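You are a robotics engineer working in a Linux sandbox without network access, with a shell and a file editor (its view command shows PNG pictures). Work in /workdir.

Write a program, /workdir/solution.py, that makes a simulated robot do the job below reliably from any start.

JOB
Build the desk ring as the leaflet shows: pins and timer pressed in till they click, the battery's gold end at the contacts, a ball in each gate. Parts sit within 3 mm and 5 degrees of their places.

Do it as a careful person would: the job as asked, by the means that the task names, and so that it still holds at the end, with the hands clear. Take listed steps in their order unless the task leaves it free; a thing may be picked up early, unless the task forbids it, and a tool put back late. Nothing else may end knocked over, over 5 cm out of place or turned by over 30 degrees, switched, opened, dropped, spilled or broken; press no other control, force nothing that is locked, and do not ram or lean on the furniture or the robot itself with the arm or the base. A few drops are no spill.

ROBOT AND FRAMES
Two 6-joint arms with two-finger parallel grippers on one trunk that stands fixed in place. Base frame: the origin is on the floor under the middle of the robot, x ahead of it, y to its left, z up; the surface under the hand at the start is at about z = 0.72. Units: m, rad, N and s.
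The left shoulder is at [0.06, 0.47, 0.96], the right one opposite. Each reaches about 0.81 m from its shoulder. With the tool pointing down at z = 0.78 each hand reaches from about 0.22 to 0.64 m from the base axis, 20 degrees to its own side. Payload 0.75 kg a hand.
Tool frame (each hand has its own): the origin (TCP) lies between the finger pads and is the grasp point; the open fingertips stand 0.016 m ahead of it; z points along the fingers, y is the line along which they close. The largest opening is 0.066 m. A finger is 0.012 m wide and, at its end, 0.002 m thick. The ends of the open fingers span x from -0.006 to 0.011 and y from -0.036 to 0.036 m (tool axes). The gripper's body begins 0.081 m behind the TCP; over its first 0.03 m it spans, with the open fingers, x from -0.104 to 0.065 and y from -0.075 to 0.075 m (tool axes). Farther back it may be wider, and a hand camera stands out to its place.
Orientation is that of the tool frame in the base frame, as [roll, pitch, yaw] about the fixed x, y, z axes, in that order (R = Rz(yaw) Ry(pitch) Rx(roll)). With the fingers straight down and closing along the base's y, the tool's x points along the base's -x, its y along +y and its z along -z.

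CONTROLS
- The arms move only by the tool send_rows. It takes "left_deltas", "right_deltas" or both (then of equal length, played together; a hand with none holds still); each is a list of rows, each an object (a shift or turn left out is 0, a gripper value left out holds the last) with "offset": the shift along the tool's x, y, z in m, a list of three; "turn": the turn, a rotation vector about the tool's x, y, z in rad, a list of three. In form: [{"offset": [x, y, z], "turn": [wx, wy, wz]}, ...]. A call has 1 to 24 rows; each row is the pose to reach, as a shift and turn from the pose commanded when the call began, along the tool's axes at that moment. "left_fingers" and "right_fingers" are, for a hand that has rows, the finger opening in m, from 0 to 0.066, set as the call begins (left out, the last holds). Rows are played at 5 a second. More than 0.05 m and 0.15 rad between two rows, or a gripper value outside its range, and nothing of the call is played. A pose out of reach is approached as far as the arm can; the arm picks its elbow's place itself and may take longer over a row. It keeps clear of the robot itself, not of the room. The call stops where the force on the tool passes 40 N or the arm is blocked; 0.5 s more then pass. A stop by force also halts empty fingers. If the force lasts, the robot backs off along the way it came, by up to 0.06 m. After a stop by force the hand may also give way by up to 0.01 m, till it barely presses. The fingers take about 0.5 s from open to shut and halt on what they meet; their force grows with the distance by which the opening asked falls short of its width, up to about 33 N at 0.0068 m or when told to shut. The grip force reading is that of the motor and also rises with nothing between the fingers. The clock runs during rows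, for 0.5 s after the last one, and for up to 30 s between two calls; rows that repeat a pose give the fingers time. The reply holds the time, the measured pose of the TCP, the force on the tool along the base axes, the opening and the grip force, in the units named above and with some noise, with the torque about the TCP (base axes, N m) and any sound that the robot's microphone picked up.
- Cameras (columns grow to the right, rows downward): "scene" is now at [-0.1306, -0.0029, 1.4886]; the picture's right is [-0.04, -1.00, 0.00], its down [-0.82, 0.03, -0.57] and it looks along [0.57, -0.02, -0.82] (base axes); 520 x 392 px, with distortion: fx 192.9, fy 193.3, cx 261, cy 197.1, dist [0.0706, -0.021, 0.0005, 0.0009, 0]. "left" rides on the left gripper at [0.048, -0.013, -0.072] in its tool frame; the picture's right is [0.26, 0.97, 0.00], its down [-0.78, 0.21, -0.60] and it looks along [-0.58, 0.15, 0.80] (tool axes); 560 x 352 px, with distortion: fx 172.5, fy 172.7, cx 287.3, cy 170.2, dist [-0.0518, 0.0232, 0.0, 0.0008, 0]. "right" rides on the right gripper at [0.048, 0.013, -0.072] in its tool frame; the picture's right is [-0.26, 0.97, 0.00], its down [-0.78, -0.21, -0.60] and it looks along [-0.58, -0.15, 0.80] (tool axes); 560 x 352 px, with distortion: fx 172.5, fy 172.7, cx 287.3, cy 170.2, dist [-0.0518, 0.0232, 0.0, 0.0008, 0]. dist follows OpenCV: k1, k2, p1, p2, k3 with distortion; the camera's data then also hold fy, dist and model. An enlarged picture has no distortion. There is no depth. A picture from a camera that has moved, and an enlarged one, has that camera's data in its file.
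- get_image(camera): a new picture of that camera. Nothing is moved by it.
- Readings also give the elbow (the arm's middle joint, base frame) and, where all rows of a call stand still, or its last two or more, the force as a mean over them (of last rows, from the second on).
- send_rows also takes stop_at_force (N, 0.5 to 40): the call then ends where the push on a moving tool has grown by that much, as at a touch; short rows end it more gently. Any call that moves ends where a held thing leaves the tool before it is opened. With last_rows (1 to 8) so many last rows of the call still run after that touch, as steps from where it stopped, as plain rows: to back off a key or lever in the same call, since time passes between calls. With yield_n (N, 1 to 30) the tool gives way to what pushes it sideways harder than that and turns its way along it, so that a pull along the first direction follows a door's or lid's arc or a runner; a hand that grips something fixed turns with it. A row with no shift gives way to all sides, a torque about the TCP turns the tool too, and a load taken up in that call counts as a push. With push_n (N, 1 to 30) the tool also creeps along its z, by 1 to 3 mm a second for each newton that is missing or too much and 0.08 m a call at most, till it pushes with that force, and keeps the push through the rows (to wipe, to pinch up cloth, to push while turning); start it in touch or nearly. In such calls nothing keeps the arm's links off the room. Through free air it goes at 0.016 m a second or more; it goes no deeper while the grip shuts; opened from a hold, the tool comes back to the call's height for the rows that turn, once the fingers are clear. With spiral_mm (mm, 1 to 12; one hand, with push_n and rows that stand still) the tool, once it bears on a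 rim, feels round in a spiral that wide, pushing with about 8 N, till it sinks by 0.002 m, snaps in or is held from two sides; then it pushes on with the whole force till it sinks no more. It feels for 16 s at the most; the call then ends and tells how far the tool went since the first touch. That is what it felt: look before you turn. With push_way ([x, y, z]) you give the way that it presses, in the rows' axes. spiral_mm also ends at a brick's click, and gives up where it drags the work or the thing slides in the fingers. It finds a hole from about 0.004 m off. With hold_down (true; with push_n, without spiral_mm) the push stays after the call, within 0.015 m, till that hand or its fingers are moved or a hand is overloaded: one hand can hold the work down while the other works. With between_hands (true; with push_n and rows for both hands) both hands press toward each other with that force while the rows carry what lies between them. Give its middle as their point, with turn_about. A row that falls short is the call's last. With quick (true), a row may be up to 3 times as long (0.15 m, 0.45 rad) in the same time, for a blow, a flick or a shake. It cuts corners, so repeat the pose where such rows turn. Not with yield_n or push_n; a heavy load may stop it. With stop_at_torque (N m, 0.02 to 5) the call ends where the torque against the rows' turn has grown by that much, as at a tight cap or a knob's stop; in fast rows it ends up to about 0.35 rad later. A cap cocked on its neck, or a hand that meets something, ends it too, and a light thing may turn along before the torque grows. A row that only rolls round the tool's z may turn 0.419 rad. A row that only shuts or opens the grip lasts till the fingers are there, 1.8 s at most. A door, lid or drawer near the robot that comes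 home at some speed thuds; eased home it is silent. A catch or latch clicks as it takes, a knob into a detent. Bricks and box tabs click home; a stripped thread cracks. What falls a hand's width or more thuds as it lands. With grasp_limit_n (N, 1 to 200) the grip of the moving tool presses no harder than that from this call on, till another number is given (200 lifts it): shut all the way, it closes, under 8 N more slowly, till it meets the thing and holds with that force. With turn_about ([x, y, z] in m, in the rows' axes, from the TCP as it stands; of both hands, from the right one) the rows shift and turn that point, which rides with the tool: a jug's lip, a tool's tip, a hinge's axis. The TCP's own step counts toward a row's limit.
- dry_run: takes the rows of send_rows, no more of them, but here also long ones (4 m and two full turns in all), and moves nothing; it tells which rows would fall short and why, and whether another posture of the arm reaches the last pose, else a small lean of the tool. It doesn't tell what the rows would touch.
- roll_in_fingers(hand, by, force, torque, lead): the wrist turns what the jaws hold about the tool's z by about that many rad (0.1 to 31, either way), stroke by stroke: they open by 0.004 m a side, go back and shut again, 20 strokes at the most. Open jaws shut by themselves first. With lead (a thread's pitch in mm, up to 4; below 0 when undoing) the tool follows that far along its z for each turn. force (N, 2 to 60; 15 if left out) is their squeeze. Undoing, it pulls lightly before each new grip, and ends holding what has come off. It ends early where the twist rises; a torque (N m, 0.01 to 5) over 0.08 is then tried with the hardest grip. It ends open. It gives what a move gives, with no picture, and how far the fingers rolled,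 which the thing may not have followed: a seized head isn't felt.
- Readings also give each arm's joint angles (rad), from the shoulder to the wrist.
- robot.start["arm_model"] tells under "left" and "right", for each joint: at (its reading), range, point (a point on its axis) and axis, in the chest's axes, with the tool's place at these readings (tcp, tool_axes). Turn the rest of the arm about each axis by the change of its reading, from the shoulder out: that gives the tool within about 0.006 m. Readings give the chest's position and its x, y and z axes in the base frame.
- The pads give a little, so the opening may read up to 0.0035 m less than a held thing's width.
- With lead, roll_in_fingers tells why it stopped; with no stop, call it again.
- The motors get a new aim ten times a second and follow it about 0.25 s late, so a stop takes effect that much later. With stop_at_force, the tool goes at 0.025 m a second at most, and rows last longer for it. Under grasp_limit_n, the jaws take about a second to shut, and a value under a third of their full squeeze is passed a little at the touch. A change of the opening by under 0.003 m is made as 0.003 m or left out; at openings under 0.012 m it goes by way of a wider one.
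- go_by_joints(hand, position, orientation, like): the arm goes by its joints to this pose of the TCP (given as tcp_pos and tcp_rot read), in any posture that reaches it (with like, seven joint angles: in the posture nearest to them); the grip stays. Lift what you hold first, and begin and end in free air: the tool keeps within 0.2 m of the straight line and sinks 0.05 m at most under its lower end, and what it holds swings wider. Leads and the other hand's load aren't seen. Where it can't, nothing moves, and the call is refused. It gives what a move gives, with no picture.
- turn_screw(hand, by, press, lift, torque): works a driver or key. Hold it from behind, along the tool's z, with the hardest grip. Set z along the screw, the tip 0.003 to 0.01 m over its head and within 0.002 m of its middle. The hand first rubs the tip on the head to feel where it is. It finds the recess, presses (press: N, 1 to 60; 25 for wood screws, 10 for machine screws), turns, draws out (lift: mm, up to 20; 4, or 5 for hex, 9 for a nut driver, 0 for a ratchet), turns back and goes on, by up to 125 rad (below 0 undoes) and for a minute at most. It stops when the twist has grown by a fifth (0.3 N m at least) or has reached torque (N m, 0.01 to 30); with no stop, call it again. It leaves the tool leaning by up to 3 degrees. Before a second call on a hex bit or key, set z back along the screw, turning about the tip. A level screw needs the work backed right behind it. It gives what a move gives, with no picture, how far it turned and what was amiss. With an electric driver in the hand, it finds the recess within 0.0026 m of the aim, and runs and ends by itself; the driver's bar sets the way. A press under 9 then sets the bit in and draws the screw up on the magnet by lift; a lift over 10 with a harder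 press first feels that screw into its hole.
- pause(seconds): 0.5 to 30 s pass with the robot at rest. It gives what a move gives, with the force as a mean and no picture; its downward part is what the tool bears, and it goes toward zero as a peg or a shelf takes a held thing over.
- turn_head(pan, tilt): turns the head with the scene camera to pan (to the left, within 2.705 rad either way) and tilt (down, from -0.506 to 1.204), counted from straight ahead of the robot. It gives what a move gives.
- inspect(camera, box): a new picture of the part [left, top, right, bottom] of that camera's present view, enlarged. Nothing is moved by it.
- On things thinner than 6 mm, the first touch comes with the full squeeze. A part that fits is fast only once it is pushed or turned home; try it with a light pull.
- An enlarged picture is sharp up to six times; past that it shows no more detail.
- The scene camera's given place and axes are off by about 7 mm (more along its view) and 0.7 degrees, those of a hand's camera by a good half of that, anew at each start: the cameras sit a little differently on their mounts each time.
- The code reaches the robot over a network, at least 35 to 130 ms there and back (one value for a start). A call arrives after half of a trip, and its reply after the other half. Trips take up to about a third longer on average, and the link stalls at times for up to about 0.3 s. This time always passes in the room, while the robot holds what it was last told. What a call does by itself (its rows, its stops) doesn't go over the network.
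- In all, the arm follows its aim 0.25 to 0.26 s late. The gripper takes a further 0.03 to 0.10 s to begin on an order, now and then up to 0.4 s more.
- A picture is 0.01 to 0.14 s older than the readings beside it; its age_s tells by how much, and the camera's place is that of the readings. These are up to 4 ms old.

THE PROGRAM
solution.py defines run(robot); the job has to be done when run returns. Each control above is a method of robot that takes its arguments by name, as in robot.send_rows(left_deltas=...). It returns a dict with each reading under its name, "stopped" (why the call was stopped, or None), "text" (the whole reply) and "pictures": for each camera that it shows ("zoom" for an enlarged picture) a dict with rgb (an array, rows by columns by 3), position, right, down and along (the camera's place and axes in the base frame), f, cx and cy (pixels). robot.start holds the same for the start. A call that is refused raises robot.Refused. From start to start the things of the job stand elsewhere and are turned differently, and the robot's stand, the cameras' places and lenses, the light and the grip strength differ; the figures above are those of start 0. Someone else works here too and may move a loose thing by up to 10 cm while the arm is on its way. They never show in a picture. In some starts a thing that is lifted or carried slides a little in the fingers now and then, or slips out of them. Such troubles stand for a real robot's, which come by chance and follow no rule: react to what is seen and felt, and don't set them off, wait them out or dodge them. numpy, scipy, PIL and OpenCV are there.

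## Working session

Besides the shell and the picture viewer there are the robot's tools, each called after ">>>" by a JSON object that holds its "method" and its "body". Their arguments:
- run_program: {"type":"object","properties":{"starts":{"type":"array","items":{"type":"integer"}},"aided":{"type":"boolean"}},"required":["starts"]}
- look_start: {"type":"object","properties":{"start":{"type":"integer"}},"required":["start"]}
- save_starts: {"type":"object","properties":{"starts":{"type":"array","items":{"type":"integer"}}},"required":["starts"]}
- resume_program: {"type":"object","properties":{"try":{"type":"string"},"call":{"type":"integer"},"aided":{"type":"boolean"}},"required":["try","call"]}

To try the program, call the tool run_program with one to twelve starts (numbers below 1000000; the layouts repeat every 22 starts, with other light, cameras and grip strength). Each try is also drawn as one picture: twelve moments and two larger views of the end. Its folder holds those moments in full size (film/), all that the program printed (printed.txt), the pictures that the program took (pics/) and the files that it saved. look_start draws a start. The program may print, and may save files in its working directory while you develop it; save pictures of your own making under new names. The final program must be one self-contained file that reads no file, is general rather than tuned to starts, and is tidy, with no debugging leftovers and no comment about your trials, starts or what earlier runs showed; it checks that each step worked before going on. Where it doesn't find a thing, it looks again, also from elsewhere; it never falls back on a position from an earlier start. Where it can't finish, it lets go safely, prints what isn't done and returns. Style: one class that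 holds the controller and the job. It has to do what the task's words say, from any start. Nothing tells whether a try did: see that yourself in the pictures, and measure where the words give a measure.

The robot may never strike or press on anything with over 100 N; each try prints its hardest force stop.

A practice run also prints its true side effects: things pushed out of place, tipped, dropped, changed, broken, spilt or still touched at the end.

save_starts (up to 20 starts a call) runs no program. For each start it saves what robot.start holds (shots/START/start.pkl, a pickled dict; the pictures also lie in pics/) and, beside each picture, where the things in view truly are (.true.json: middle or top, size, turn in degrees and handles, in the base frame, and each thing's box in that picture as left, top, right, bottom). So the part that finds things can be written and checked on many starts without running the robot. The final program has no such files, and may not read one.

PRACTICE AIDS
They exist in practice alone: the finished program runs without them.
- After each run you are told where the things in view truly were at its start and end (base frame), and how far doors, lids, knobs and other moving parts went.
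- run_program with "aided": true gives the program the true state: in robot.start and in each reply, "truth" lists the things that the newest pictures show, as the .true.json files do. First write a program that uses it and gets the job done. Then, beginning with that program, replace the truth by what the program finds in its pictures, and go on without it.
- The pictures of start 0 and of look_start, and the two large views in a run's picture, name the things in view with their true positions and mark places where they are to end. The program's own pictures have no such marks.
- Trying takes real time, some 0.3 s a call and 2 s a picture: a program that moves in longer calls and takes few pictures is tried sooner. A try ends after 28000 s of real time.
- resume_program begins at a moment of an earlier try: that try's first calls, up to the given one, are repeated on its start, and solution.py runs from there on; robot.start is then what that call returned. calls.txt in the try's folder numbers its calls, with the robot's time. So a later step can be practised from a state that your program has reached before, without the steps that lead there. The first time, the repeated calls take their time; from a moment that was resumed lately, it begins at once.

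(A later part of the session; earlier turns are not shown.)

```bash
cd /workdir; cat src/d_view.py src/e_find.py
```

```text
# ---------------------------------------------------------------- pictures

def told_pose(picture):
    axes = np.array([picture['right'], picture['down'], picture['along']]).T
    return frame(Rotation.from_matrix(axes).as_matrix(), picture['position'])


def make_view(picture, pose, hiding=()):
    """A picture with its camera's pose, and the things (shape, pose) that may hide others in it."""
    rgb = picture['rgb']
    return Record(rgb=rgb, tone=cv2.GaussianBlur(rgb.astype(np.float32), (0, 0), 0.6), pose=pose,
                  size=np.array(rgb.shape[1::-1]), hiding=list(hiding), maps=None, colours=None,
                  focal=np.array([picture['f'], picture.get('fy', picture['f'])]),
                  centre=np.array([picture['cx'], picture['cy']]) - 0.5,
                  lens=np.array(picture.get('dist', np.zeros(5)), float))


def pixels_of(view, points):
    local = apply(inverse(view.pose), points)
    flat = local[..., :2] / np.maximum(local[..., 2:], 1e-3)
    if view.lens.any():
        k1, k2, p1, p2, _ = view.lens
        x, y = flat[..., 0], flat[..., 1]
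        r2 = np.minimum(x * x + y * y, 4.0)
        scale = 1 + k1 * r2 + k2 * r2 ** 2
        flat = np.stack([x * scale + 2 * p1 * x * y + p2 * (r2 + 2 * x * x),
                         y * scale + p1 * (r2 + 2 * y * y) + 2 * p2 * x * y], -1)
    return flat * view.focal + view.centre


def rays_of(view, pixels):
    flat = (np.asarray(pixels, float).reshape(-1, 1, 2) - view.centre) / view.focal
    flat = cv2.undistortPoints(flat, np.eye(3), view.lens)[:, 0]
    return np.c_[flat, np.ones(len(flat))] @ view.pose[:3, :3].T


def on_plane(view, pixels, height):
    rays = rays_of(view, pixels)
    return view.pose[:3, 3] + rays * (height - view.pose[2, 3]) / np.minimum(rays[:, 2:], -1e-3)


def in_picture(view, points, margin=3):
    pixels = pixels_of(view, points)
    ahead = (points - view.pose[:3, 3]) @ view.pose[:3, 2] > 0.01
    return ahead & ((pixels > margin) & (pixels < view.size - 1 - margin)).all(-1)


def unhidden(view, points):
    """Which of these points none of the other things hides."""
    free = np.ones(len(points), bool)
    rays = points - view.pose[:3, 3]
    for shape, pose in view.hiding:
        middle = apply(pose, shape.middle) - view.pose[:3, 3]
        near = np.flatnonzero(free & (np.linalg.norm(np.cross(unit(rays), middle), axis=1) < shape.radius))
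        if len(near):
            free[near] = cast(apply(pose, shape.triangles) - view.pose[:3, 3], rays[near])[0] > 0.997
    return free


def thinned(items, most):
    return items[np.linspace(0, len(items) - 1, min(len(items), most)).astype(int)]


def outline(view, shape, pose, most=450):
    """The edge points of a shape that can be seen: their numbers, and which lie on its contour."""
    eye = apply(inverse(pose), view.pose[:3, 3])
    rays = shape.points - eye
    facing = [np.einsum('ij,ij->i', unit(rays), n) for n in shape.normals]
    contour = (facing[0] < 0) != (facing[1] < 0)
    chosen = np.flatnonzero(contour | shape.sharp & (np.maximum(*facing) < -0.04))
    chosen = thinned(chosen[in_picture(view, apply(pose, shape.points[chosen]))], 2 * most)
    share = cast(shape.triangles - eye, rays[chosen])[0]
    chosen = chosen[(1 - share) * np.linalg.norm(rays[chosen], axis=1) < 0.5 * MM]
    chosen = thinned(chosen[unhidden(view, apply(pose, shape.points[chosen]))], most)
    return chosen, contour[chosen]


def project_edges(view, shape, pose, chosen):
    """Where these edge points lie in the picture, and the way across each edge."""
    at = pixels_of(view, apply(pose, shape.points[chosen]))
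    along = unit(pixels_of(view, apply(pose, shape.points[chosen] + 1e-4 * shape.tangents[chosen])) - at)
    return at, np.c_[-along[:, 1], along[:, 0]]


def match_edges(view, at, across, width):
    """The offset to the likeliest colour step beside each point, and how much it counts."""
    reach = int(2.5 * width + 2)
    offsets = np.arange(-reach - 2, reach + 2.1, 0.5)
    profile = 0
    for side in (-1.5, 0, 1.5):
        base = at + side * np.c_[across[:, 1], -across[:, 0]]
        grid = (base[:, None] + across[:, None] * offsets[:, None]).astype(np.float32)
        profile = profile + cv2.remap(view.tone, grid, None, cv2.INTER_LINEAR, borderMode=cv2.BORDER_REPLICATE) / 3
    step = np.linalg.norm(profile[:, 4:] - profile[:, :-4], axis=2)
    before, here, after = step[:, :-2], step[:, 1:-1], step[:, 2:]
    peak = (here > before) & (here >= after)
    offsets = offsets[3:-3] + peak * 0.25 * (before - after) / np.minimum(before - 2 * here + after, -1e-6)
    strength = np.maximum(peak * here * 10 / np.sqrt(profile[:, 3:-3].mean(2) + 12) - 5, 0)
    strength = strength / (strength + 25)
    best = np.arange(len(at)), (strength * np.exp(-0.5 * (offsets / (1.3 * width)) ** 2)).argmax(1)
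    return offsets[best], strength[best]


def fit(views, shape, pose, spread, widths=(6, 4, 2.5, 1.5, 1, 1), prior=None, axes=np.eye(3)):
    """Move a shape till its edges lie on those in the pictures.

    spread tells how far it may be off the prior pose, along and about the given axes. The result has the
    pose, the share of the visible edges that were met, and what the pictures tell of the pose."""
    centred = shift(shape.middle)
    prior = (pose if prior is None else prior) @ centred
    scale = np.kron(np.eye(2), axes) / np.asarray(spread, float)
    belief = scale @ scale.T
    result, seen = Record(pose=pose, quality=0.0, count=0, knowledge=belief), None
    for number, width in enumerate(widths):
        if number % 2 == 0:
            seen = [outline(view, shape, result.pose)[0] for view in views]
        found = []
        for view, chosen in zip(views, seen):
            if len(chosen) >= 6:
                at, across = project_edges(view, shape, result.pose, chosen)
                offset, weight = match_edges(view, at, across, width)
                found.append((view, shape.points[chosen], at + across * offset[:, None], across, weight))
        for _ in range(2 if found else 0):
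            pose = result.pose @ centred
            knowledge, pull, met = belief.copy(), belief @ difference(prior, pose), []
            for view, local, goal, across, weight in found:
                points = apply(result.pose, local)
                at = pixels_of(view, points + 1e-5 * np.eye(4, 3)[:, None])
                miss = np.einsum('ij,ij->i', goal - at[3], across)
                slope = np.einsum('kij,ij->ik', at[:3] - at[3], across) / 1e-5
                slope = np.c_[slope, np.cross(points - pose[:3, 3], slope)]
                trust = weight / (1 + (miss / (0.7 * width)) ** 2) ** 2 / (0.7 + 0.8 * width) ** 2
                knowledge += slope.T @ (slope * trust[:, None])
                pull += slope.T @ (trust * miss)
                met += list(np.minimum(weight * 2, 1) * np.exp(-0.5 * (miss / 0.9) ** 2))
            result = Record(pose=displaced(pose, np.linalg.solve(knowledge, pull)) @ inverse(centred),
                            quality=np.mean(met), count=len(met), knowledge=knowledge)
    return result


def edge_maps(view):
    """For eight directions, how plain an edge across that direction is near each pixel."""
    if view.maps is None:
        dx, dy = (cv2.Sobel(view.tone, cv2.CV_32F, *order) / 4 for order in ((1, 0), (0, 1)))
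        xx, xy, yy = ((a * b).sum(2) for a, b in ((dx, dx), (dx, dy), (dy, dy)))
        view.maps = np.zeros((8, *xx.shape), np.float32)
        for plain, angle in zip(view.maps, np.arange(8, dtype=np.float32) * np.pi / 8):
            step = np.sqrt(np.abs(xx * np.cos(angle) ** 2 + xy * np.sin(2 * angle) + yy * np.sin(angle) ** 2))
            plain += cv2.GaussianBlur(cv2.dilate(step / (step + 30), np.ones((3, 3))), (0, 0), 1.2)
        view.maps[:, [0, -1]] = view.maps[:, :, [0, -1]] = 0.2
    return view.maps


def surface(view, shape, pose):
    """Points spread over what a view shows of a shape, and the colour at each."""
    triangles = apply(pose, shape.triangles) - view.pose[:3, 3]
    at = pixels_of(view, apply(pose, shape.corners))
    rays = rays_of(view, at.min(0) + np.ptp(at, axis=0) * (np.indices((12, 12)).T + 0.5) / 12)
    share, hit = cast(triangles, rays)
    met = np.isfinite(share)
    points = view.pose[:3, 3] + rays[met] * share[met, None]
    seen = unhidden(view, points)
    return points[seen], shape.colours[hit[met][seen]]


def sample(view, maps, layers, points):
    at = np.clip(pixels_of(view, points) + 0.5, 0, view.size - 1).astype(int)
    return maps[layers, at[..., 1], at[..., 0]].mean(-1, dtype=np.float32) if len(layers) else 0.0


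def colour_match(view, shape, pose, steps=np.zeros((1, 3))):
    points, colours = surface(view, shape, pose)
    return sample(view, view.colours, [list(COLOURS).index(c) for c in colours], points + steps[:, None])


def search(view, shape, poses, steps):
    """These poses, each moved by the step that best meets the picture's edges and colours; the best first."""
    scores = np.zeros((len(poses), len(steps)))
    for score, pose in zip(scores, poses):
        chosen = outline(view, shape, pose, 160)[0]
        across = project_edges(view, shape, pose, chosen)[1]
        ways = np.round(np.arctan2(across[:, 1], across[:, 0]) / np.pi * 8).astype(int) % 8
        score += sample(view, edge_maps(view), ways, apply(pose, shape.points[chosen]) + steps[:, None])
        if view.colours is not None:
            score += 0.5 * colour_match(view, shape, pose, steps)
    return (shift(steps[scores.argmax(1)]) @ poses)[np.argsort(-scores.max(1))]


def lattice(*ranges, step):
    """All shifts on a grid within these distances along x, y and z."""
    return np.array(list(itertools.product(*(np.arange(-round(r / step), round(r / step) + 1) * step for r in ranges))))


def turned(pose, point, vector):
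    """The pose turned about one of its own points."""
    centre = apply(pose, point)
    return shift(centre) @ frame(turn(vector)) @ shift(-centre) @ pose


def refind(views, shape, guess, reach, twist, lean=0.025, axes=np.eye(3)):
    """Fit a shape that may have slid and turned in the plane of the first two axes; the first view is searched."""
    spread = reach, reach, 1.5 * MM, lean, lean, twist
    found = fit(views, shape, guess, spread, axes=axes)
    if found.quality < 0.85:
        step = max(2.5 * np.linalg.norm(apply(guess, shape.middle) - views[0].pose[:3, 3]) / views[0].focal[0], reach / 20)
        spins = lattice(0, 0, twist, step=max(step / shape.radius, twist / 8))
        starts = search(views[0], shape, [turned(guess, shape.middle, axes @ spin) for spin in spins],
                        lattice(reach, reach, 0, step=step) @ axes.T)[:2]
        found = max([found] + [fit(views, shape, start, spread, prior=guess, axes=axes) for start in starts],
                    key=lambda found: found.quality * min(found.count, 60))
    return found


def behind(views, things):
    """The same views, with these things hiding what lies behind them."""
    return [Record(**{**vars(view), 'hiding': view.hiding + [(thing.kind.shape, thing.pose) for thing in things]})
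            for view in views]


# ---------------------------------------------------------------- finding things

COLOURS = {'table': (1, 1, 1), 'white': (1.1, 1.08, 1.08), 'steel': (0.95, 0.92, 0.9), 'slate': (0.54, 0.55, 0.58),
           'grey': (0.68, 0.72, 0.8), 'black': (0.25, 0.25, 0.25), 'wood': (1.18, 1, 0.84), 'green': (0.34, 0.66, 0.52),
           'orange': (0.84, 0.45, 0.24), 'copper': (0.83, 0.45, 0.24), 'yellow': (0.98, 0.81, 0.33),
           'gold': (0.86, 0.7, 0.31), 'blue': (0.31, 0.47, 0.82), 'purple': (0.54, 0.34, 0.6)}
PLAINEST_FIRST = 'green', 'copper', 'orange', 'blue', 'purple', 'grey', 'black', 'steel'
SURVEY_SCALE = 0.9 * MM


def disc(radius):
    return cv2.getStructuringElement(cv2.MORPH_ELLIPSE, (2 * radius + 1,) * 2)


def blurred(image, size):
    """A quick blur over about this many metres of an overhead view."""
    shrink = max(1, int(size / SURVEY_SCALE / 3))
    small = cv2.resize(image.astype(np.float32), None, fx=1 / shrink, fy=1 / shrink, interpolation=cv2.INTER_AREA)
    return cv2.resize(cv2.GaussianBlur(small, (0, 0), size / SURVEY_SCALE / shrink), image.shape[1::-1])


def colour_maps(tone, shown):
    """How well each pixel goes with each colour, judged against the bare table near it."""
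    def split(rgb):
        level = rgb.mean(-1, keepdims=True)
        return (rgb - level) / (level + 0.12), np.log(level[..., 0] + 0.05)

    level = tone.mean(2) + 1
    tint = tone / level[..., None]
    plain = shown & (np.ptp(tint, axis=2) < 0.3) & (level > 0.6 * np.percentile(level[shown], 70))
    plain &= np.linalg.norm(tint - np.median(tint[plain], 0), axis=2) < 0.1
    white = (blurred(tone * plain[..., None], 0.04) + 0.02 * np.median(tone[plain], 0)) / (blurred(plain, 0.04) + 0.02)[..., None]
    hue, light = split(tone / white)
    maps = np.zeros((len(COLOURS), *shown.shape), np.float16)
    for likely, own_hue, own_light in zip(maps, *split(np.array(list(COLOURS.values()), np.float32))):
        spread = float(0.06 + 0.22 * np.linalg.norm(own_hue) + 0.04 * (own_light < -1))
        likely += np.exp(-0.5 * (((hue - own_hue) ** 2).sum(2) / spread ** 2 + (light - own_light) ** 2 / 0.2))
    maps *= shown / (maps.max(0) + 0.1)
    around = cv2.medianBlur(level.clip(1, 255).astype(np.uint8), 13)
    glint = (level / around / 0.12 - 9.4).clip(0, 1) * (light > 0.15) * shown
    maps[list(COLOURS).index('steel')] = cv2.GaussianBlur(cv2.dilate(glint, disc(7)), (0, 0), 2)
    return maps


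def overhead(views, low, high):
    """Enlarged pictures from one place joined into one that looks straight down on this part of the table."""
    eye = views[0].pose[:3, 3]
    size = ((high - low)[::-1] / SURVEY_SCALE).astype(int)
    whole = Record(pose=frame(np.array([[0, -1, 0], [-1, 0, 0], [0, 0, -1.0]]), eye), size=size, lens=np.zeros(5),
                   focal=np.full(2, (eye[2] - TABLE) / SURVEY_SCALE), centre=(high - eye[:2])[::-1] / SURVEY_SCALE,
                   hiding=[], maps=None)
    total, weights = np.zeros((*size[::-1], 3), np.float32), np.zeros(size[::-1], np.float32)
    for view in views:
        corners = np.float32(view.size * [(0.4, 0.4), (0.6, 0.4), (0.6, 0.6), (0.4, 0.6)])
        warp = cv2.getPerspectiveTransform(corners, np.float32(pixels_of(whole, on_plane(view, corners, TABLE))))
        at = np.indices(view.size).T
        inside = np.minimum(at, view.size - 1 - at).min(-1).clip(0, 8) * (rays_of(view, at)[:, 2] < -0.2).reshape(at.shape[:2])
        tile, weight = (cv2.warpPerspective(image, warp, tuple(size), flags=way)
                        for image, way in ((view.rgb, cv2.INTER_CUBIC), (np.float32(inside), cv2.INTER_LINEAR)))
        both = (weight > 1) & (weights > 1)
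        gain = np.median(total[both].sum(1) / weights[both] / (tile[both].sum(1) + 0.1)) if both.sum() > 200 else 1
        total += (weight * float(gain))[..., None] * tile
        weights += weight
    whole.shown = weights > 0
    whole.tone = cv2.GaussianBlur(total / np.maximum(weights, 1e-6)[..., None], (0, 0), 0.6)
    whole.colours = colour_maps(whole.tone, whole.shown)
    return whole


def near_edge(view, board):
    """How far ahead the table begins, in front of the board."""
    (left, top), (right, _) = pixels_of(view, board[:3, 3] + [(0, 0.35, 0), (0, -0.35, 0)]).astype(int)
    bare = view.colours[0, top:, left:right] > 0.3
    beyond = np.argmax(np.r_[bare.mean(1), 0] < 0.07)
    rows = beyond - np.argmax(bare[:beyond][::-1], 0)
    return on_plane(view, ((left + right) / 2, top + np.median(rows)), TABLE)[0, 0]


def on_table(view, edge):
    rows = np.arange(view.size[1])
    return view.shown & (on_plane(view, np.c_[0 * rows + view.size[0] / 2, rows], TABLE)[:, :1] > edge)


def cover(view, triangles, margin=2):
    """The pixels on which these triangles lie."""
    mask = np.zeros(view.size[::-1], np.uint8)
    for corners in np.round(pixels_of(view, triangles).clip(-9000, 9000)).astype(np.int32):
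        cv2.fillConvexPoly(mask, corners, 1)
    return cv2.dilate(mask, disc(margin)) > 0


def likely_pixels(view, kind, free, count):
    """The pixels round which the picture has the most of a kind's colour and of edges."""
    size = 0.45 * kind.shape.radius
    colour = view.colours[list(COLOURS).index(kind.colour)]
    interest = blurred(colour * free, size) * blurred(edge_maps(view).mean(0) * free, size)
    for _ in range(count):
        pixel = cv2.minMaxLoc(interest)[3]
        yield pixel
        cv2.circle(interest, pixel, int(1.1 * kind.shape.radius / SURVEY_SCALE), 0, -1)


def settled(view, kind, pose, heights):
    """A part moved along the line of sight till it rests on what is there."""
    sight = apply(pose, kind.centre) - view.pose[:3, 3]
    poses = shift(np.arange(-0.04, 0.04, 0.5 * MM)[:, None] * sight / -sight[2]) @ pose
    return poses[np.argmax(headroom(heights, poses, kind.footing) < 0.25 * MM)]


def guess_at(view, kind, pixel, rests, floor, rise=0.0005, lean=0.003):
    """The likeliest of the ways in which a thing can lie at a pixel, fitted to the picture."""
    radius, poses = kind.shape.radius, []
    for rest in rests:
        middle = apply(rest, kind.centre)
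        place = shift(on_plane(view, pixel, floor + middle[2])[0])
        upright_round = len(kind.turns) > 2 and abs(rest[2, 2]) > 0.99
        count = 1 if upright_round else int(np.clip(radius / MM, 24, 120))
        poses += list(place @ about('z', np.arange(count) * 2 * np.pi / count) @ shift(-middle) @ rest)
    reach = min(0.6 * radius + 3 * MM, 0.045)
    starts = search(view, kind.shape, poses, lattice(reach, reach, 0, step=1.5 * MM + radius / 60))[:5]
    fits = [fit([view], kind.shape, start, [0.01, 0.01, rise, lean, lean, 0.2], (5, 4, 3, 2, 1.5, 1, 1)) for start in starts]
    for found in fits:
        found.merit = merit(view, kind, found)
    return max(fits, key=lambda found: found.merit)


def merit(view, kind, found):
    return found.quality * min(found.count / 20, 1) + 0.5 * np.mean(colour_match(view, kind.shape, found.pose))


def still_there(view, kind, pose, least):
    found = fit([view], kind.shape, pose, (0.003, 0.003, 0.001, 0.01, 0.01, 0.03), (3, 2, 1.5, 1))
    moved_by = np.linalg.norm(apply(found.pose, kind.shape.middle) - apply(pose, kind.shape.middle))
    return moved_by < 0.008 and merit(view, kind, found) > least


def find_fixture(view, kind, free, **freedom):
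    guesses = (guess_at(view, kind, pixel, kind.rests, TABLE, **freedom) for pixel in likely_pixels(view, kind, free, 5))
    return next((found.pose for found in guesses if found.merit > 0.85), None)


def find_leaflet(view, kind, board):
    behind = shift(board[0, 3] + 0.22, board[1, 3], TABLE) @ about('z', np.arange(-10, 11) * DEG)
    start = search(view, kind.shape, behind, lattice(0.11, 0.15, 0, step=3 * MM))[0]
    return fit([view], kind.shape, start, [0.01, 0.01, 0.001, 0.003, 0.003, 0.1]).pose


def find_parts(view, kind, count, things, free, heights):
    """The poses of up to so many more parts of a kind, among things that are known."""
    view, = behind([view], things)
    usual = 2 if kind.name == 'pin' else 1
    leaning = [frame(turn(way * 0.35)) @ kind.rests[0] for way in np.r_[np.eye(2, 3), -np.eye(2, 3)]]
    pixels, pool, chosen = list(likely_pixels(view, kind, free, count + 2)), [], []
    firm = cv2.erode(heights, disc(4))
    for rests, lean in ((kind.rests[:usual], 0.003), (leaning, 0.2), (kind.rests[usual:], 0.003)):
        for pixel, floor in itertools.product(pixels if rests else (), (TABLE, BOARD_TOP, TRAY_TOP)):
            if abs(firm[cells(on_plane(view, pixel, floor + 0.008)[0])] - floor) < 6 * MM or lean > 0.1 and floor == TABLE:
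                found = guess_at(view, kind, pixel, rests, floor, lean=lean)
                if lean > 0.1:
                    found.pose, found.merit = settled(view, kind, found.pose, firm), found.merit - 0.04
                if headroom(firm, found.pose[None], kind.footing)[0] > -4 * MM:
                    pool.append(found)
        chosen = []
        for found in sorted(pool, key=lambda found: -found.merit):
            found.sight = unit(apply(found.pose, kind.centre) - view.pose[:3, 3])
            apart = [np.linalg.norm(np.cross(found.sight, apply(c.pose, kind.centre) - view.pose[:3, 3])) for c in chosen]
            if len(chosen) < count and min(apart, default=1) > 0.6 * kind.shape.radius:
                chosen.append(found)
        if len(chosen) == count and chosen[-1].merit > 1.0:
            break
    return [found for found in chosen if found.merit > 0.85]
```

```bash
cd /workdir; cat src/f_kin.py src/g_plan.py
```

```text
# ---------------------------------------------------------------- arms

UPPER_ARM, FOREARM, HAND, BEND = np.hypot(0.3, 0.06), 0.3, 0.1997, np.arctan2(0.06, 0.3)
JOINT_RANGE = np.array([[-0.9, -1.0, 0.45, -2.2, 0.24, -2.97], [1.9, 1.208, 2.7, 2.2, 2.12, 2.97]])
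STIFFNESS = np.array([200, 160, 220, 110, 110, 40])
PAD_OFFSET = shift(3.6 * MM, 0, 0.5 * MM) @ about('y', 0.0035)


def tool_at(arm, joints):
    """The tool pose that the robot reads at these joint angles."""
    q = np.moveaxis(joints, -1, 0)
    return (shift(arm.shoulder) @ about('z', arm.sign * q[0]) @ about('y', q[1] + BEND - np.pi / 2)
            @ shift(UPPER_ARM, 0, 0) @ about('y', q[2] - BEND) @ shift(FOREARM, 0, 0) @ about('x', arm.sign * q[3])
            @ about('y', q[4]) @ about('x', arm.sign * q[5]) @ about('y', np.pi / 2) @ shift(0, 0, HAND))


def joints_at(arm, tool):
    """The joint angles for a tool pose, with the elbow up; out of reach, the arm is stretched."""
    wrist = tool[..., :3, 3] - HAND * tool[..., :3, 2] - arm.shoulder
    span = np.linalg.norm(wrist, axis=-1)
    bearing = np.arctan2(wrist[..., 1], wrist[..., 0])
    rise = np.arccos(np.clip((UPPER_ARM ** 2 + span ** 2 - FOREARM ** 2) / (2 * UPPER_ARM * span), -1, 1))
    shoulder = np.pi / 2 - BEND - np.arcsin(wrist[..., 2] / span) - rise
    elbow = BEND + np.arccos(np.clip((span ** 2 - UPPER_ARM ** 2 - FOREARM ** 2) / (2 * UPPER_ARM * FOREARM), -1, 1))
    rest = about('y', np.pi / 2 - shoulder - elbow) @ about('z', -bearing) @ tool @ about('y', -np.pi / 2)
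    return np.stack([arm.sign * bearing, shoulder, elbow, arm.sign * np.arctan2(rest[..., 1, 0], -rest[..., 2, 0]),
                     np.arccos(np.clip(rest[..., 0, 0], -1, 1)),
                     arm.sign * np.arctan2(rest[..., 0, 1], rest[..., 0, 2])], -1)


def grip_at(arm, joints, error=None):
    """Where the fingers truly are: error holds the offsets of the six joints and of the shoulder's place."""
    error = arm.error if error is None else error
    return shift(error[6:]) @ tool_at(arm, joints + error[:6]) @ PAD_OFFSET


def joints_for(arm, grip):
    return joints_at(arm, shift(-arm.error[6:]) @ grip @ inverse(PAD_OFFSET)) - arm.error[:6]


def leeway(joints):
    """How far the joint nearest to the end of its usable range is from it."""
    return np.minimum(joints - JOINT_RANGE[0], JOINT_RANGE[1] - joints).min(-1)


def friction_lag(joints, way):
    """How far each joint stays off its aim after moving this way (-1 to 1): it sags, and friction holds it."""
    upper, fore = np.sin(joints[1] + BEND), np.sin(joints[1] + joints[2])
    middle = np.array([0, 6 + 21 * upper, 2 + 5 * fore, 0, 0, 0])
    half = np.array([2.5, 5 + 16 * upper, 3 + 4 * fore, 2, 3.5, 2])
    return (middle - way * half) / 1000


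def pushing(arm, joints, force):
    """How far beyond the joints their aims must lie for the tool to push with this force."""
    places = tool_at(arm, joints + 1e-5 * np.eye(7, 6))[:, :3, 3]
    return (places[:6] - places[6]) / 1e-5 @ force / STIFFNESS


def pointing(place, bearing, lean=0.0):
    """A grip pose with the fingers down, leaning toward the bearing that its camera looks along."""
    return shift(place) @ about('z', bearing) @ about('y', np.pi - lean)


def drawn_back(grip, distance):
    """A grip pose lifted along the faces that it closes on."""
    return shift(distance * unit(UP - grip[:3, 1] * grip[2, 1])) @ grip


# ---------------------------------------------------------------- room to move

MAP_CORNER, MAP_SIZE = np.array([0.0, -0.75]), np.array([1000, 1500])
FINGER_ROOM = ((7 * MM, 5, 0.0), (5 * MM, 3, 0.8), (3.3 * MM, 2, 2.5), (2.5 * MM, 1, 6.0))
STOP_COST = 2.0
HAND_BODY = skin_of(make_shape([box(-30, 28, -75, 75, -115, -81, ''), box(34, 62, -26, 26, -95, -67, ''),
                                box(-108, -28, -24, 24, -135, -78, ''), box(-42, 42, -42, 42, -235, -115, '')]), 0.02)
FINGER = np.array([(x * (5 + back * (0.2 if x > 0 else 0.36)), start + slope * back, 16 - back)
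                   for back in (0, 2, 4, 7, 10, 13, 17, 21, 26, 32, 39, 47, 56, 67)
                   for x in (-1, -0.33, 0.33, 1) for start, slope in ((0, 0.1), (1.9, 0.45))]) * MM


def table_map(edge, right, left):
    """Heights of the bare table and the robot's stand; where the table's extent isn't known, they lie lower."""
    x, y = MAP_CORNER[:, None, None] + np.indices(MAP_SIZE) * MM
    heights = np.where((x > edge) & (y > right) & (y < left), TABLE, TABLE - 5 * MM)
    heights[x < 0.19] = 0.835
    heights[(x < 0.16) & (np.abs(np.abs(y) - 0.47) < 0.1)] = 1.0
    return heights.astype(np.float32)


def cells(points):
    index = np.clip(((points[..., :2] - MAP_CORNER) / MM + 0.5).astype(np.int32), 0, MAP_SIZE - 1)
    return index[..., 0], index[..., 1]


def ground_of(heights, things):
    """Height maps of the table with these things on it, their outlines widened by 0 to 12 mm."""
    heights = heights.copy()
    for thing in things:
        points = apply(thing.pose, thing.kind.skin)
        np.maximum.at(heights, cells(points), points[:, 2].astype(np.float32))
    ground = {0: cv2.morphologyEx(heights, cv2.MORPH_CLOSE, np.ones((3, 3)))}
    for margin in (1, 2, 3, 5):
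        ground[margin] = cv2.dilate(ground[0], disc(margin))
    ground[12] = cv2.dilate(ground[5], np.ones((13, 13)))
    return ground


def headroom(heights, poses, points):
    """For each pose, how far the lowest of the points is above the map."""
    world = points @ np.swapaxes(poses[:, :3, :3], 1, 2) + poses[:, None, :3, 3]
    return (world[..., 2] - heights[cells(world)]).min(1, initial=np.inf)


def fingers_at(openings):
    one = FINGER + np.multiply.outer(openings, (0, 0.5, 0))[..., None, :]
    return np.concatenate([one, one * (1, -1, 1)], -2)


def rate_grips(arm, grips, widths, ground):
    """How awkward each grip pose is (infinite where it can't be taken), and how wide to open for it."""
    costs, openings = np.full(len(grips), np.inf), np.zeros(len(grips))
    live = np.flatnonzero((grips[:, 2, 2] < -0.5) & (np.abs(grips[:, 2, 1]) < 0.6))
    low, high = (joints_for(arm, shift(0, 0, rise) @ grips[live]) for rise in (0, 0.06))
    slack = np.minimum(leeway(low), leeway(high))
    keep = (slack > 0) & (np.abs(high - low).max(1) < 0.7)
    live, slack, low = live[keep], slack[keep], low[keep]
    base = (3 * np.arccos(-grips[live, 2, 2].clip(-1, 1)) ** 2 + 8 * grips[live, 2, 1] ** 2
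            + 0.6 * np.maximum(-grips[live, 2, 0], 0) + 12 * np.maximum(0.25 - slack, 0) ** 2 * 4 + 0.15 * low[:, 3] ** 2)
    for start in range(0, len(live), 3000):
        chunk, cost = live[start:start + 3000], base[start:start + 3000]
        room = headroom(ground[12], grips[chunk], HAND_BODY)
        chunk, cost = chunk[room > 0.006], (cost + 100 * np.maximum(0.02 - room, 0))[room > 0.006]
        for gap, margin, extra in FINGER_ROOM:
            opening = np.minimum(widths[chunk] + 2 * gap, 0.0655)
            room = headroom(ground[margin], grips[chunk], fingers_at(opening))
            fits = room > 1.2 * MM
            costs[chunk[fits]] = (cost + extra + 500 * np.maximum(3.5 * MM - room, 0))[fits]
            openings[chunk[fits]] = opening[fits]
            chunk, cost = chunk[~fits], cost[~fits]
    return costs, openings


def grip_table(arms, kind, poses, ground):
    """For each pose of a part, each arm and each grip: the least cost, with the opening and the turn that give it."""
    grips = np.array(poses)[:, None, None] @ kind.turns[:, None] @ kind.grips.poses
    widths = np.broadcast_to(kind.grips.widths, grips.shape[:3]).ravel()
    rated = np.array([rate_grips(arm, grips.reshape(-1, 4, 4), widths, ground) for arm in arms])
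    costs, openings = np.moveaxis(rated.reshape(len(arms), 2, *grips.shape[:3]), (1, 2, 3), (0, 2, 1))
    turns = costs.argmin(0)
    return Record(costs=costs.min(0) + kind.grips.costs / 2, turns=turns,
                  openings=np.take_along_axis(openings, turns[None], 0)[0])


def resting_places(arms, kind, rests, ground):
    """Poses in which a part can be set down: level, clear of other things, and handy for both arms or for one."""
    places = lattice(0.21, 0.54, 0, step=0.015) + (0.44, 0, 0)
    support = cv2.erode(ground[0], disc(6))
    places[:, 2] = support[cells(places)]
    places = places[np.abs(places[:, 2:] - (TABLE, BOARD_TOP, TRAY_TOP)).min(1) < MM]
    reach = np.array([np.linalg.norm(places[:, :2] - arm.shoulder[:2], axis=1) for arm in arms])
    wishes = [(reach.max(0), 3), (reach[0] + 2 * np.maximum(reach[1] - 0.62, 0), 2),
              (reach[1] + 2 * np.maximum(reach[0] - 0.62, 0), 2), *[(np.abs(r - 0.42), 1) for r in reach]]
    poses = []
    for rest, yaw in itertools.product(rests, np.arange(1 if kind.name == 'ball' else 24) * np.pi / 12):
        lying = about('z', yaw) @ rest
        outline = apply(lying, thinned(kind.footing, 150))
        spots = cells(places[:, None] + outline)
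        clear = ((ground[12][spots].max(1) < places[:, 2] + MM) & (support[spots].min(1) > places[:, 2] - MM))
        for rank, count in wishes:
            for _ in range(count if len(rests) == 1 else 1):
                if clear.any():
                    place = places[np.where(clear, rank, np.inf).argmin()]
                    poses.append(shift(place) @ lying)
                    clear &= np.linalg.norm(places - place, axis=1) > 0.028
    return poses


def next_leg(arms, parts, grounds, goals, stops, ground):
    """Who takes which part how, and where to, on the cheapest way to the hardest goal that can be reached.

    grounds holds the ground without each part; stops gives poses in which a part may be set down and taken anew."""
    kind = parts[0].kind
    sources = [grip_table(arms, kind, [part.pose], under) for part, under in zip(parts, grounds)]
    taking = np.concatenate([source.costs for source in sources])
    placing, between, stopping = grip_table(arms, kind, goals, ground).costs, [], None
    for goal in np.argsort(-placing.min((1, 2))):
        onward, heads = placing[goal].copy(), np.full(placing.shape[1:], -1)
        if max(taking.min(), onward.min()) == np.inf:
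            continue
        if (taking + onward).min() > taking.min() + onward.min() + STOP_COST:
            between = between or stops()
            if between and stopping is None:
                stopping = grip_table(arms, kind, between, ground).costs
            for _ in range(2 if between else 0):
                via = stopping + (stopping + onward).min((1, 2), keepdims=True) + STOP_COST
                better = via.min(0) < onward
                onward[better], heads[better] = via.min(0)[better], via.argmin(0)[better]
        p, a, g = np.unravel_index((taking + onward).argmin(), taking.shape)
        if np.isfinite(taking[p, a, g] + onward[a, g]):
            return Record(part=parts[p], arm=arms[a], turn=kind.turns[sources[p].turns[0, a, g]], hold=kind.grips.poses[g],
                          width=kind.grips.widths[g], opening=sources[p].openings[0, a, g],
                          cost=taking[p, a, g] + onward[a, g], to=goals[goal] if heads[a, g] < 0 else between[heads[a, g]])
    return None
```

```bash
cd /workdir; cat src/h_control.py
```

```text
HOVER = 0.06
PRESSED = 'pin', 'timer'
CALIBRATION_VIEWS = ((-0.1, 0.12, 0.16, 0.8, 0.15), (-0.02, 0.16, 0.13, 1.7, 0.3), (-0.12, 0.03, 0.13, -0.1, 0.2),
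                     (-0.08, 0.1, 0.14, 3.2, -0.25), (-0.06, 0.08, 0.12, 1.0, 0.3), (-0.1, 0.1, 0.13, 0.3, 0.1))


class DeskRing:
    """The controller of both arms and the job."""

    def __init__(self, robot):
        self.robot, self.reply, self.heard = robot, robot.start, ''
        self.arms = [Record(name=name, sign=sign, shoulder=np.array([0.06, -0.47 * sign, 0.96]), error=np.zeros(9),
                            aim=None, in_step=False, trim=np.zeros(6), camera=None, calibrated=False, parked=False,
                            holding=None, hold=None, sure=True)
                     for name, sign in (('right', 1), ('left', -1))]
        *fixtures, self.kinds = make_kit()
        self.board, self.tray, self.leaflet = (Record(kind=kind, pose=None, seat=None) for kind in fixtures)
        self.parts, self.assembly, self.troubles = [], self.board.kind.shape, 0
        self.head_error = self.edge = self.table = self.last = None

    # ------------------------------------------------------------ the robot

    def call(self, control, **arguments):
        try:
            reply = getattr(self.robot, control)(**arguments)
        except self.robot.Refused as refusal:
            raise RuntimeError(f'{control} was refused: {refusal}') from refusal
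        self.reply = {**self.reply, **reply}
        self.heard += reply['text']
        return reply

    def read_tool(self, arm):
        turned = Rotation.from_euler('xyz', self.reply[arm.name + '_tcp_rot']).as_matrix()
        return frame(turned, self.reply[arm.name + '_tcp_pos'])

    def joints(self, arm):
        return joints_at(arm, self.read_tool(arm))

    def grip(self, arm):
        return grip_at(arm, self.joints(arm))

    def opening(self, arm):
        return self.reply[arm.name + '_gripper_width']

    def swing(self, arm, joints):
        """Go by the joints, in free air; after that the arm's aim is known again."""
        tool = tool_at(arm, joints)
        self.call('go_by_joints', hand=arm.name, position=tool[:3, 3].tolist(),
                  orientation=Rotation.from_matrix(tool[:3, :3]).as_euler('xyz').tolist(),
                  like=np.insert(joints, 2, 0).tolist())
        arm.aim, arm.in_step = joints, True

    def send(self, arm, aims, fingers=None, **options):
        """Play joint aims as rows, with more rows between those that are far apart."""
        queue = []
        for before, aim in zip([arm.aim] + aims, aims):
            tools = tool_at(arm, np.linspace(before, aim, 7))
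            steps = np.linalg.norm([difference(*pair).reshape(2, 3) for pair in zip(tools, tools[1:])], axis=2).max(0)
            count = int(max(*6 * steps / (0.045, 0.14), np.abs(aim - before).max() / 0.14)) + 1
            queue += list(np.linspace(before, aim, count + 1)[1:])
        while queue:
            batch, queue = queue[:24], queue[24:]
            rows = inverse(tool_at(arm, arm.aim)) @ tool_at(arm, np.array(batch))
            order = {arm.name + '_deltas': [{'offset': row[:3, 3].tolist(), 'turn': turn_of(row).tolist()} for row in rows]}
            if fingers is not None:
                order[arm.name + '_fingers'], fingers = float(np.clip(fingers, 0, 0.066)), None
            stopped = self.call('send_rows', **order, **options)['stopped']
            arm.aim, arm.parked = batch[-1], False
            if stopped or options:
                arm.aim, arm.in_step = self.joints(arm) - friction_lag(self.joints(arm), 0), False
            if stopped and not options:
                raise RuntimeError(f'the {arm.name} arm was stopped: {stopped}')

    def follow(self, arm, path, push=None, fingers=None):
        """Take the joints along a path, aiming past their friction; push is a force to end with."""
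        path = np.array([self.joints(arm), *path])
        ways = np.clip(np.gradient(path, axis=0) * len(path) / 0.002, -1, 1)
        aims = [joints - friction_lag(joints, way) + arm.trim for joints, way in zip(path, ways)]
        if push is not None:
            aims += [aims[-1] + share * pushing(arm, path[-1], push) for share in (0.5, 1)]
        self.send(arm, aims + aims[-1:], fingers)

    def line(self, arm, *goals, step=0.02, **options):
        """Move the grip straight from pose to pose, by steps of this length."""
        path = []
        for start, goal in zip((self.grip(arm), *goals), goals):
            way = difference(goal, start)
            count = int(max(np.linalg.norm(way[:3]) / step, np.linalg.norm(way[3:]) / 0.1)) + 1
            path += [joints_for(arm, displaced(start, way * k / count)) for k in range(1, count + 1)]
        self.follow(arm, path, **options)

    def set_fingers(self, arm, opening):
        joints = self.joints(arm)
        self.send(arm, [joints - friction_lag(joints, 0)] * 4, opening)

    def travel(self, arm, goal, fingers=None):
        """Go to a grip pose by the joints, with the shoulder raised enough to pass over everything."""
        for other in self.arms:
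            if other is not arm:
                self.park(other)
        if self.grip(arm)[2, 3] < TABLE + 0.07:
            self.line(arm, drawn_back(self.grip(arm), HOVER))
        start, end, arm.trim = self.joints(arm), joints_for(arm, goal), np.zeros(6)
        body = [HAND_BODY, *fingers_at(np.array([0.02, 0.066]))]
        if arm.holding:
            body.append(apply(inverse(arm.hold), arm.holding.kind.footing))
        heights, shares = self.ground()[12], np.linspace(0, 1, 41)
        for lift in (0, 0.06, 0.12, 0.2, 0.3, 0.45, 0.7):
            path = start + np.outer(shares, end - start)
            path[:, 1] -= np.interp(shares, (0, 0.2, 0.8, 1), (0, lift, lift, 0))
            room = headroom(heights, grip_at(arm, path), np.vstack(body))
            if (room > np.interp(shares, (0, 0.2, 0.8, 1), (room[0], 0.03, 0.03, room[-1])).clip(None, 0.03) - 0.008).all():
                break
        self.follow(arm, path[[8, 32, 40]], fingers=fingers)
        if np.abs(self.joints(arm) - end).max() > 0.025 or not arm.in_step:
            self.swing(arm, end - friction_lag(end, 0))

    def park(self, arm):
        """Take a hand out of the other's way and out of the head's view."""
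        if not arm.parked:
            goal = pointing((0.3, -0.6 * arm.sign, 1.03), 0)
            arm.parked = True
            if self.table is None:
                self.swing(arm, joints_for(arm, goal))
            else:
                self.travel(arm, goal)
            arm.parked = True

    # ------------------------------------------------------------ cameras

    def look(self, arm, around=None, radius=0.0):
        """A picture from a hand, enlarged round a point if one is given."""
        if around is None:
            picture = self.call('get_image', camera=arm.name)['pictures'][arm.name]
        else:
            wide = make_view(self.robot.start['pictures'][arm.name], self.grip(arm) @ arm.camera)
            at = pixels_of(wide, around + radius * np.r_[np.eye(3), -np.eye(3)])
            half = min(max((np.ptp(at, axis=0) / wide.size).max() / 2, 1 / 9), 0.5) * wide.size
            middle = np.clip((at.min(0) + at.max(0)) / 2, half, wide.size - half)
            part = [int(v) for v in np.r_[middle - half, middle + half]]
            picture = self.call('inspect', camera=arm.name, box=part)['pictures']['zoom']
        grip = self.grip(arm)
        fingers = make_shape(finger_pair(self.opening(arm) / MM, 1), 100)
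        return make_view(picture, grip @ arm.camera, [(fingers, grip)])

    def calibrate_camera(self, arm):
        """Find where the camera sits on the hand from the outline of the open fingers."""
        picture = self.call('get_image', camera=arm.name)['pictures'][arm.name]
        told = inverse(self.read_tool(arm) @ PAD_OFFSET) @ told_pose(picture)
        tips = make_shape(finger_pair(self.opening(arm) / MM, root=-34), 0.7)
        keep = tips.points[:, 2] > -0.03
        tips = Record(**{**vars(tips), 'points': tips.points[keep], 'tangents': tips.tangents[keep],
                         'sharp': tips.sharp[keep] & False, 'normals': [n[keep] for n in tips.normals]})
        arm.camera = told
        views = [make_view(picture, told), self.look(arm, apply(self.grip(arm), (0, 0, 0.005)), 0.045)]
        views[1].pose, views[1].hiding = told, []
        start = search(views[0], tips, [np.eye(4)], lattice(0.013, 0.011, 0.014, step=MM))[0]
        found = fit(views, tips, start, [0.005] * 3 + [0.4 * DEG] * 3, (6, 4, 3, 3, 2, 2, 1.5, 1, 1, 1))
        arm.camera = inverse(found.pose) @ told
        return found.quality

    def calibrate_arm(self, arm):
        """Find how far the joints are off their readings, by looking at the board from several postures."""
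        shape, sightings = self.assembly, []
        middle = shift(shape.middle)

        def misfit(error):
            misses = [root @ difference(grip_at(arm, joints, error) @ seen @ middle, self.board.pose @ middle) / 3
                      for joints, seen, root in sightings]
            return np.r_[np.ravel(misses), error / (0.025, 0.004, 0.004, 0.04, 0.03, 0.06, 0.012, 0.012, 0.003)]

        for ahead, aside, height, bearing, lean in CALIBRATION_VIEWS:
            goal = pointing(self.board.pose[:3, 3] + (ahead, -arm.sign * aside, height), arm.sign * bearing, lean)
            while leeway(joints_for(arm, goal)) < 0:
                goal = shift(0.02 * (arm.shoulder - goal[:3, 3]) * (1, 1, 0)) @ goal
            self.travel(arm, goal)
            view, = behind([self.look(arm)], self.things(self.board, self.leaflet))
            reach = 0.012 if sightings else 0.04
            starts = search(view, shape, self.board.pose @ about('z', np.arange(-3, 4) * 2 * DEG), lattice(reach, reach, 0, step=3 * MM))
            found = max((fit([view], shape, start, [0.02] * 3 + [0.08] * 3, (8, 6, 4, 4, 3, 2, 1.5, 1, 1))
                         for start in starts[:2]), key=lambda found: found.quality)
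            if found.quality > 0.55:
                root = np.linalg.cholesky(found.knowledge).T
                sightings.append((self.joints(arm), inverse(self.grip(arm)) @ found.pose, root))
                arm.error = least_squares(misfit, arm.error, x_scale=0.01, loss='soft_l1').x
            if len(sightings) >= 4 and np.abs(misfit(arm.error)).mean() < 2:
                arm.calibrated = True
                return
        raise RuntimeError(f'the {arm.name} hand does not see the board well')
```

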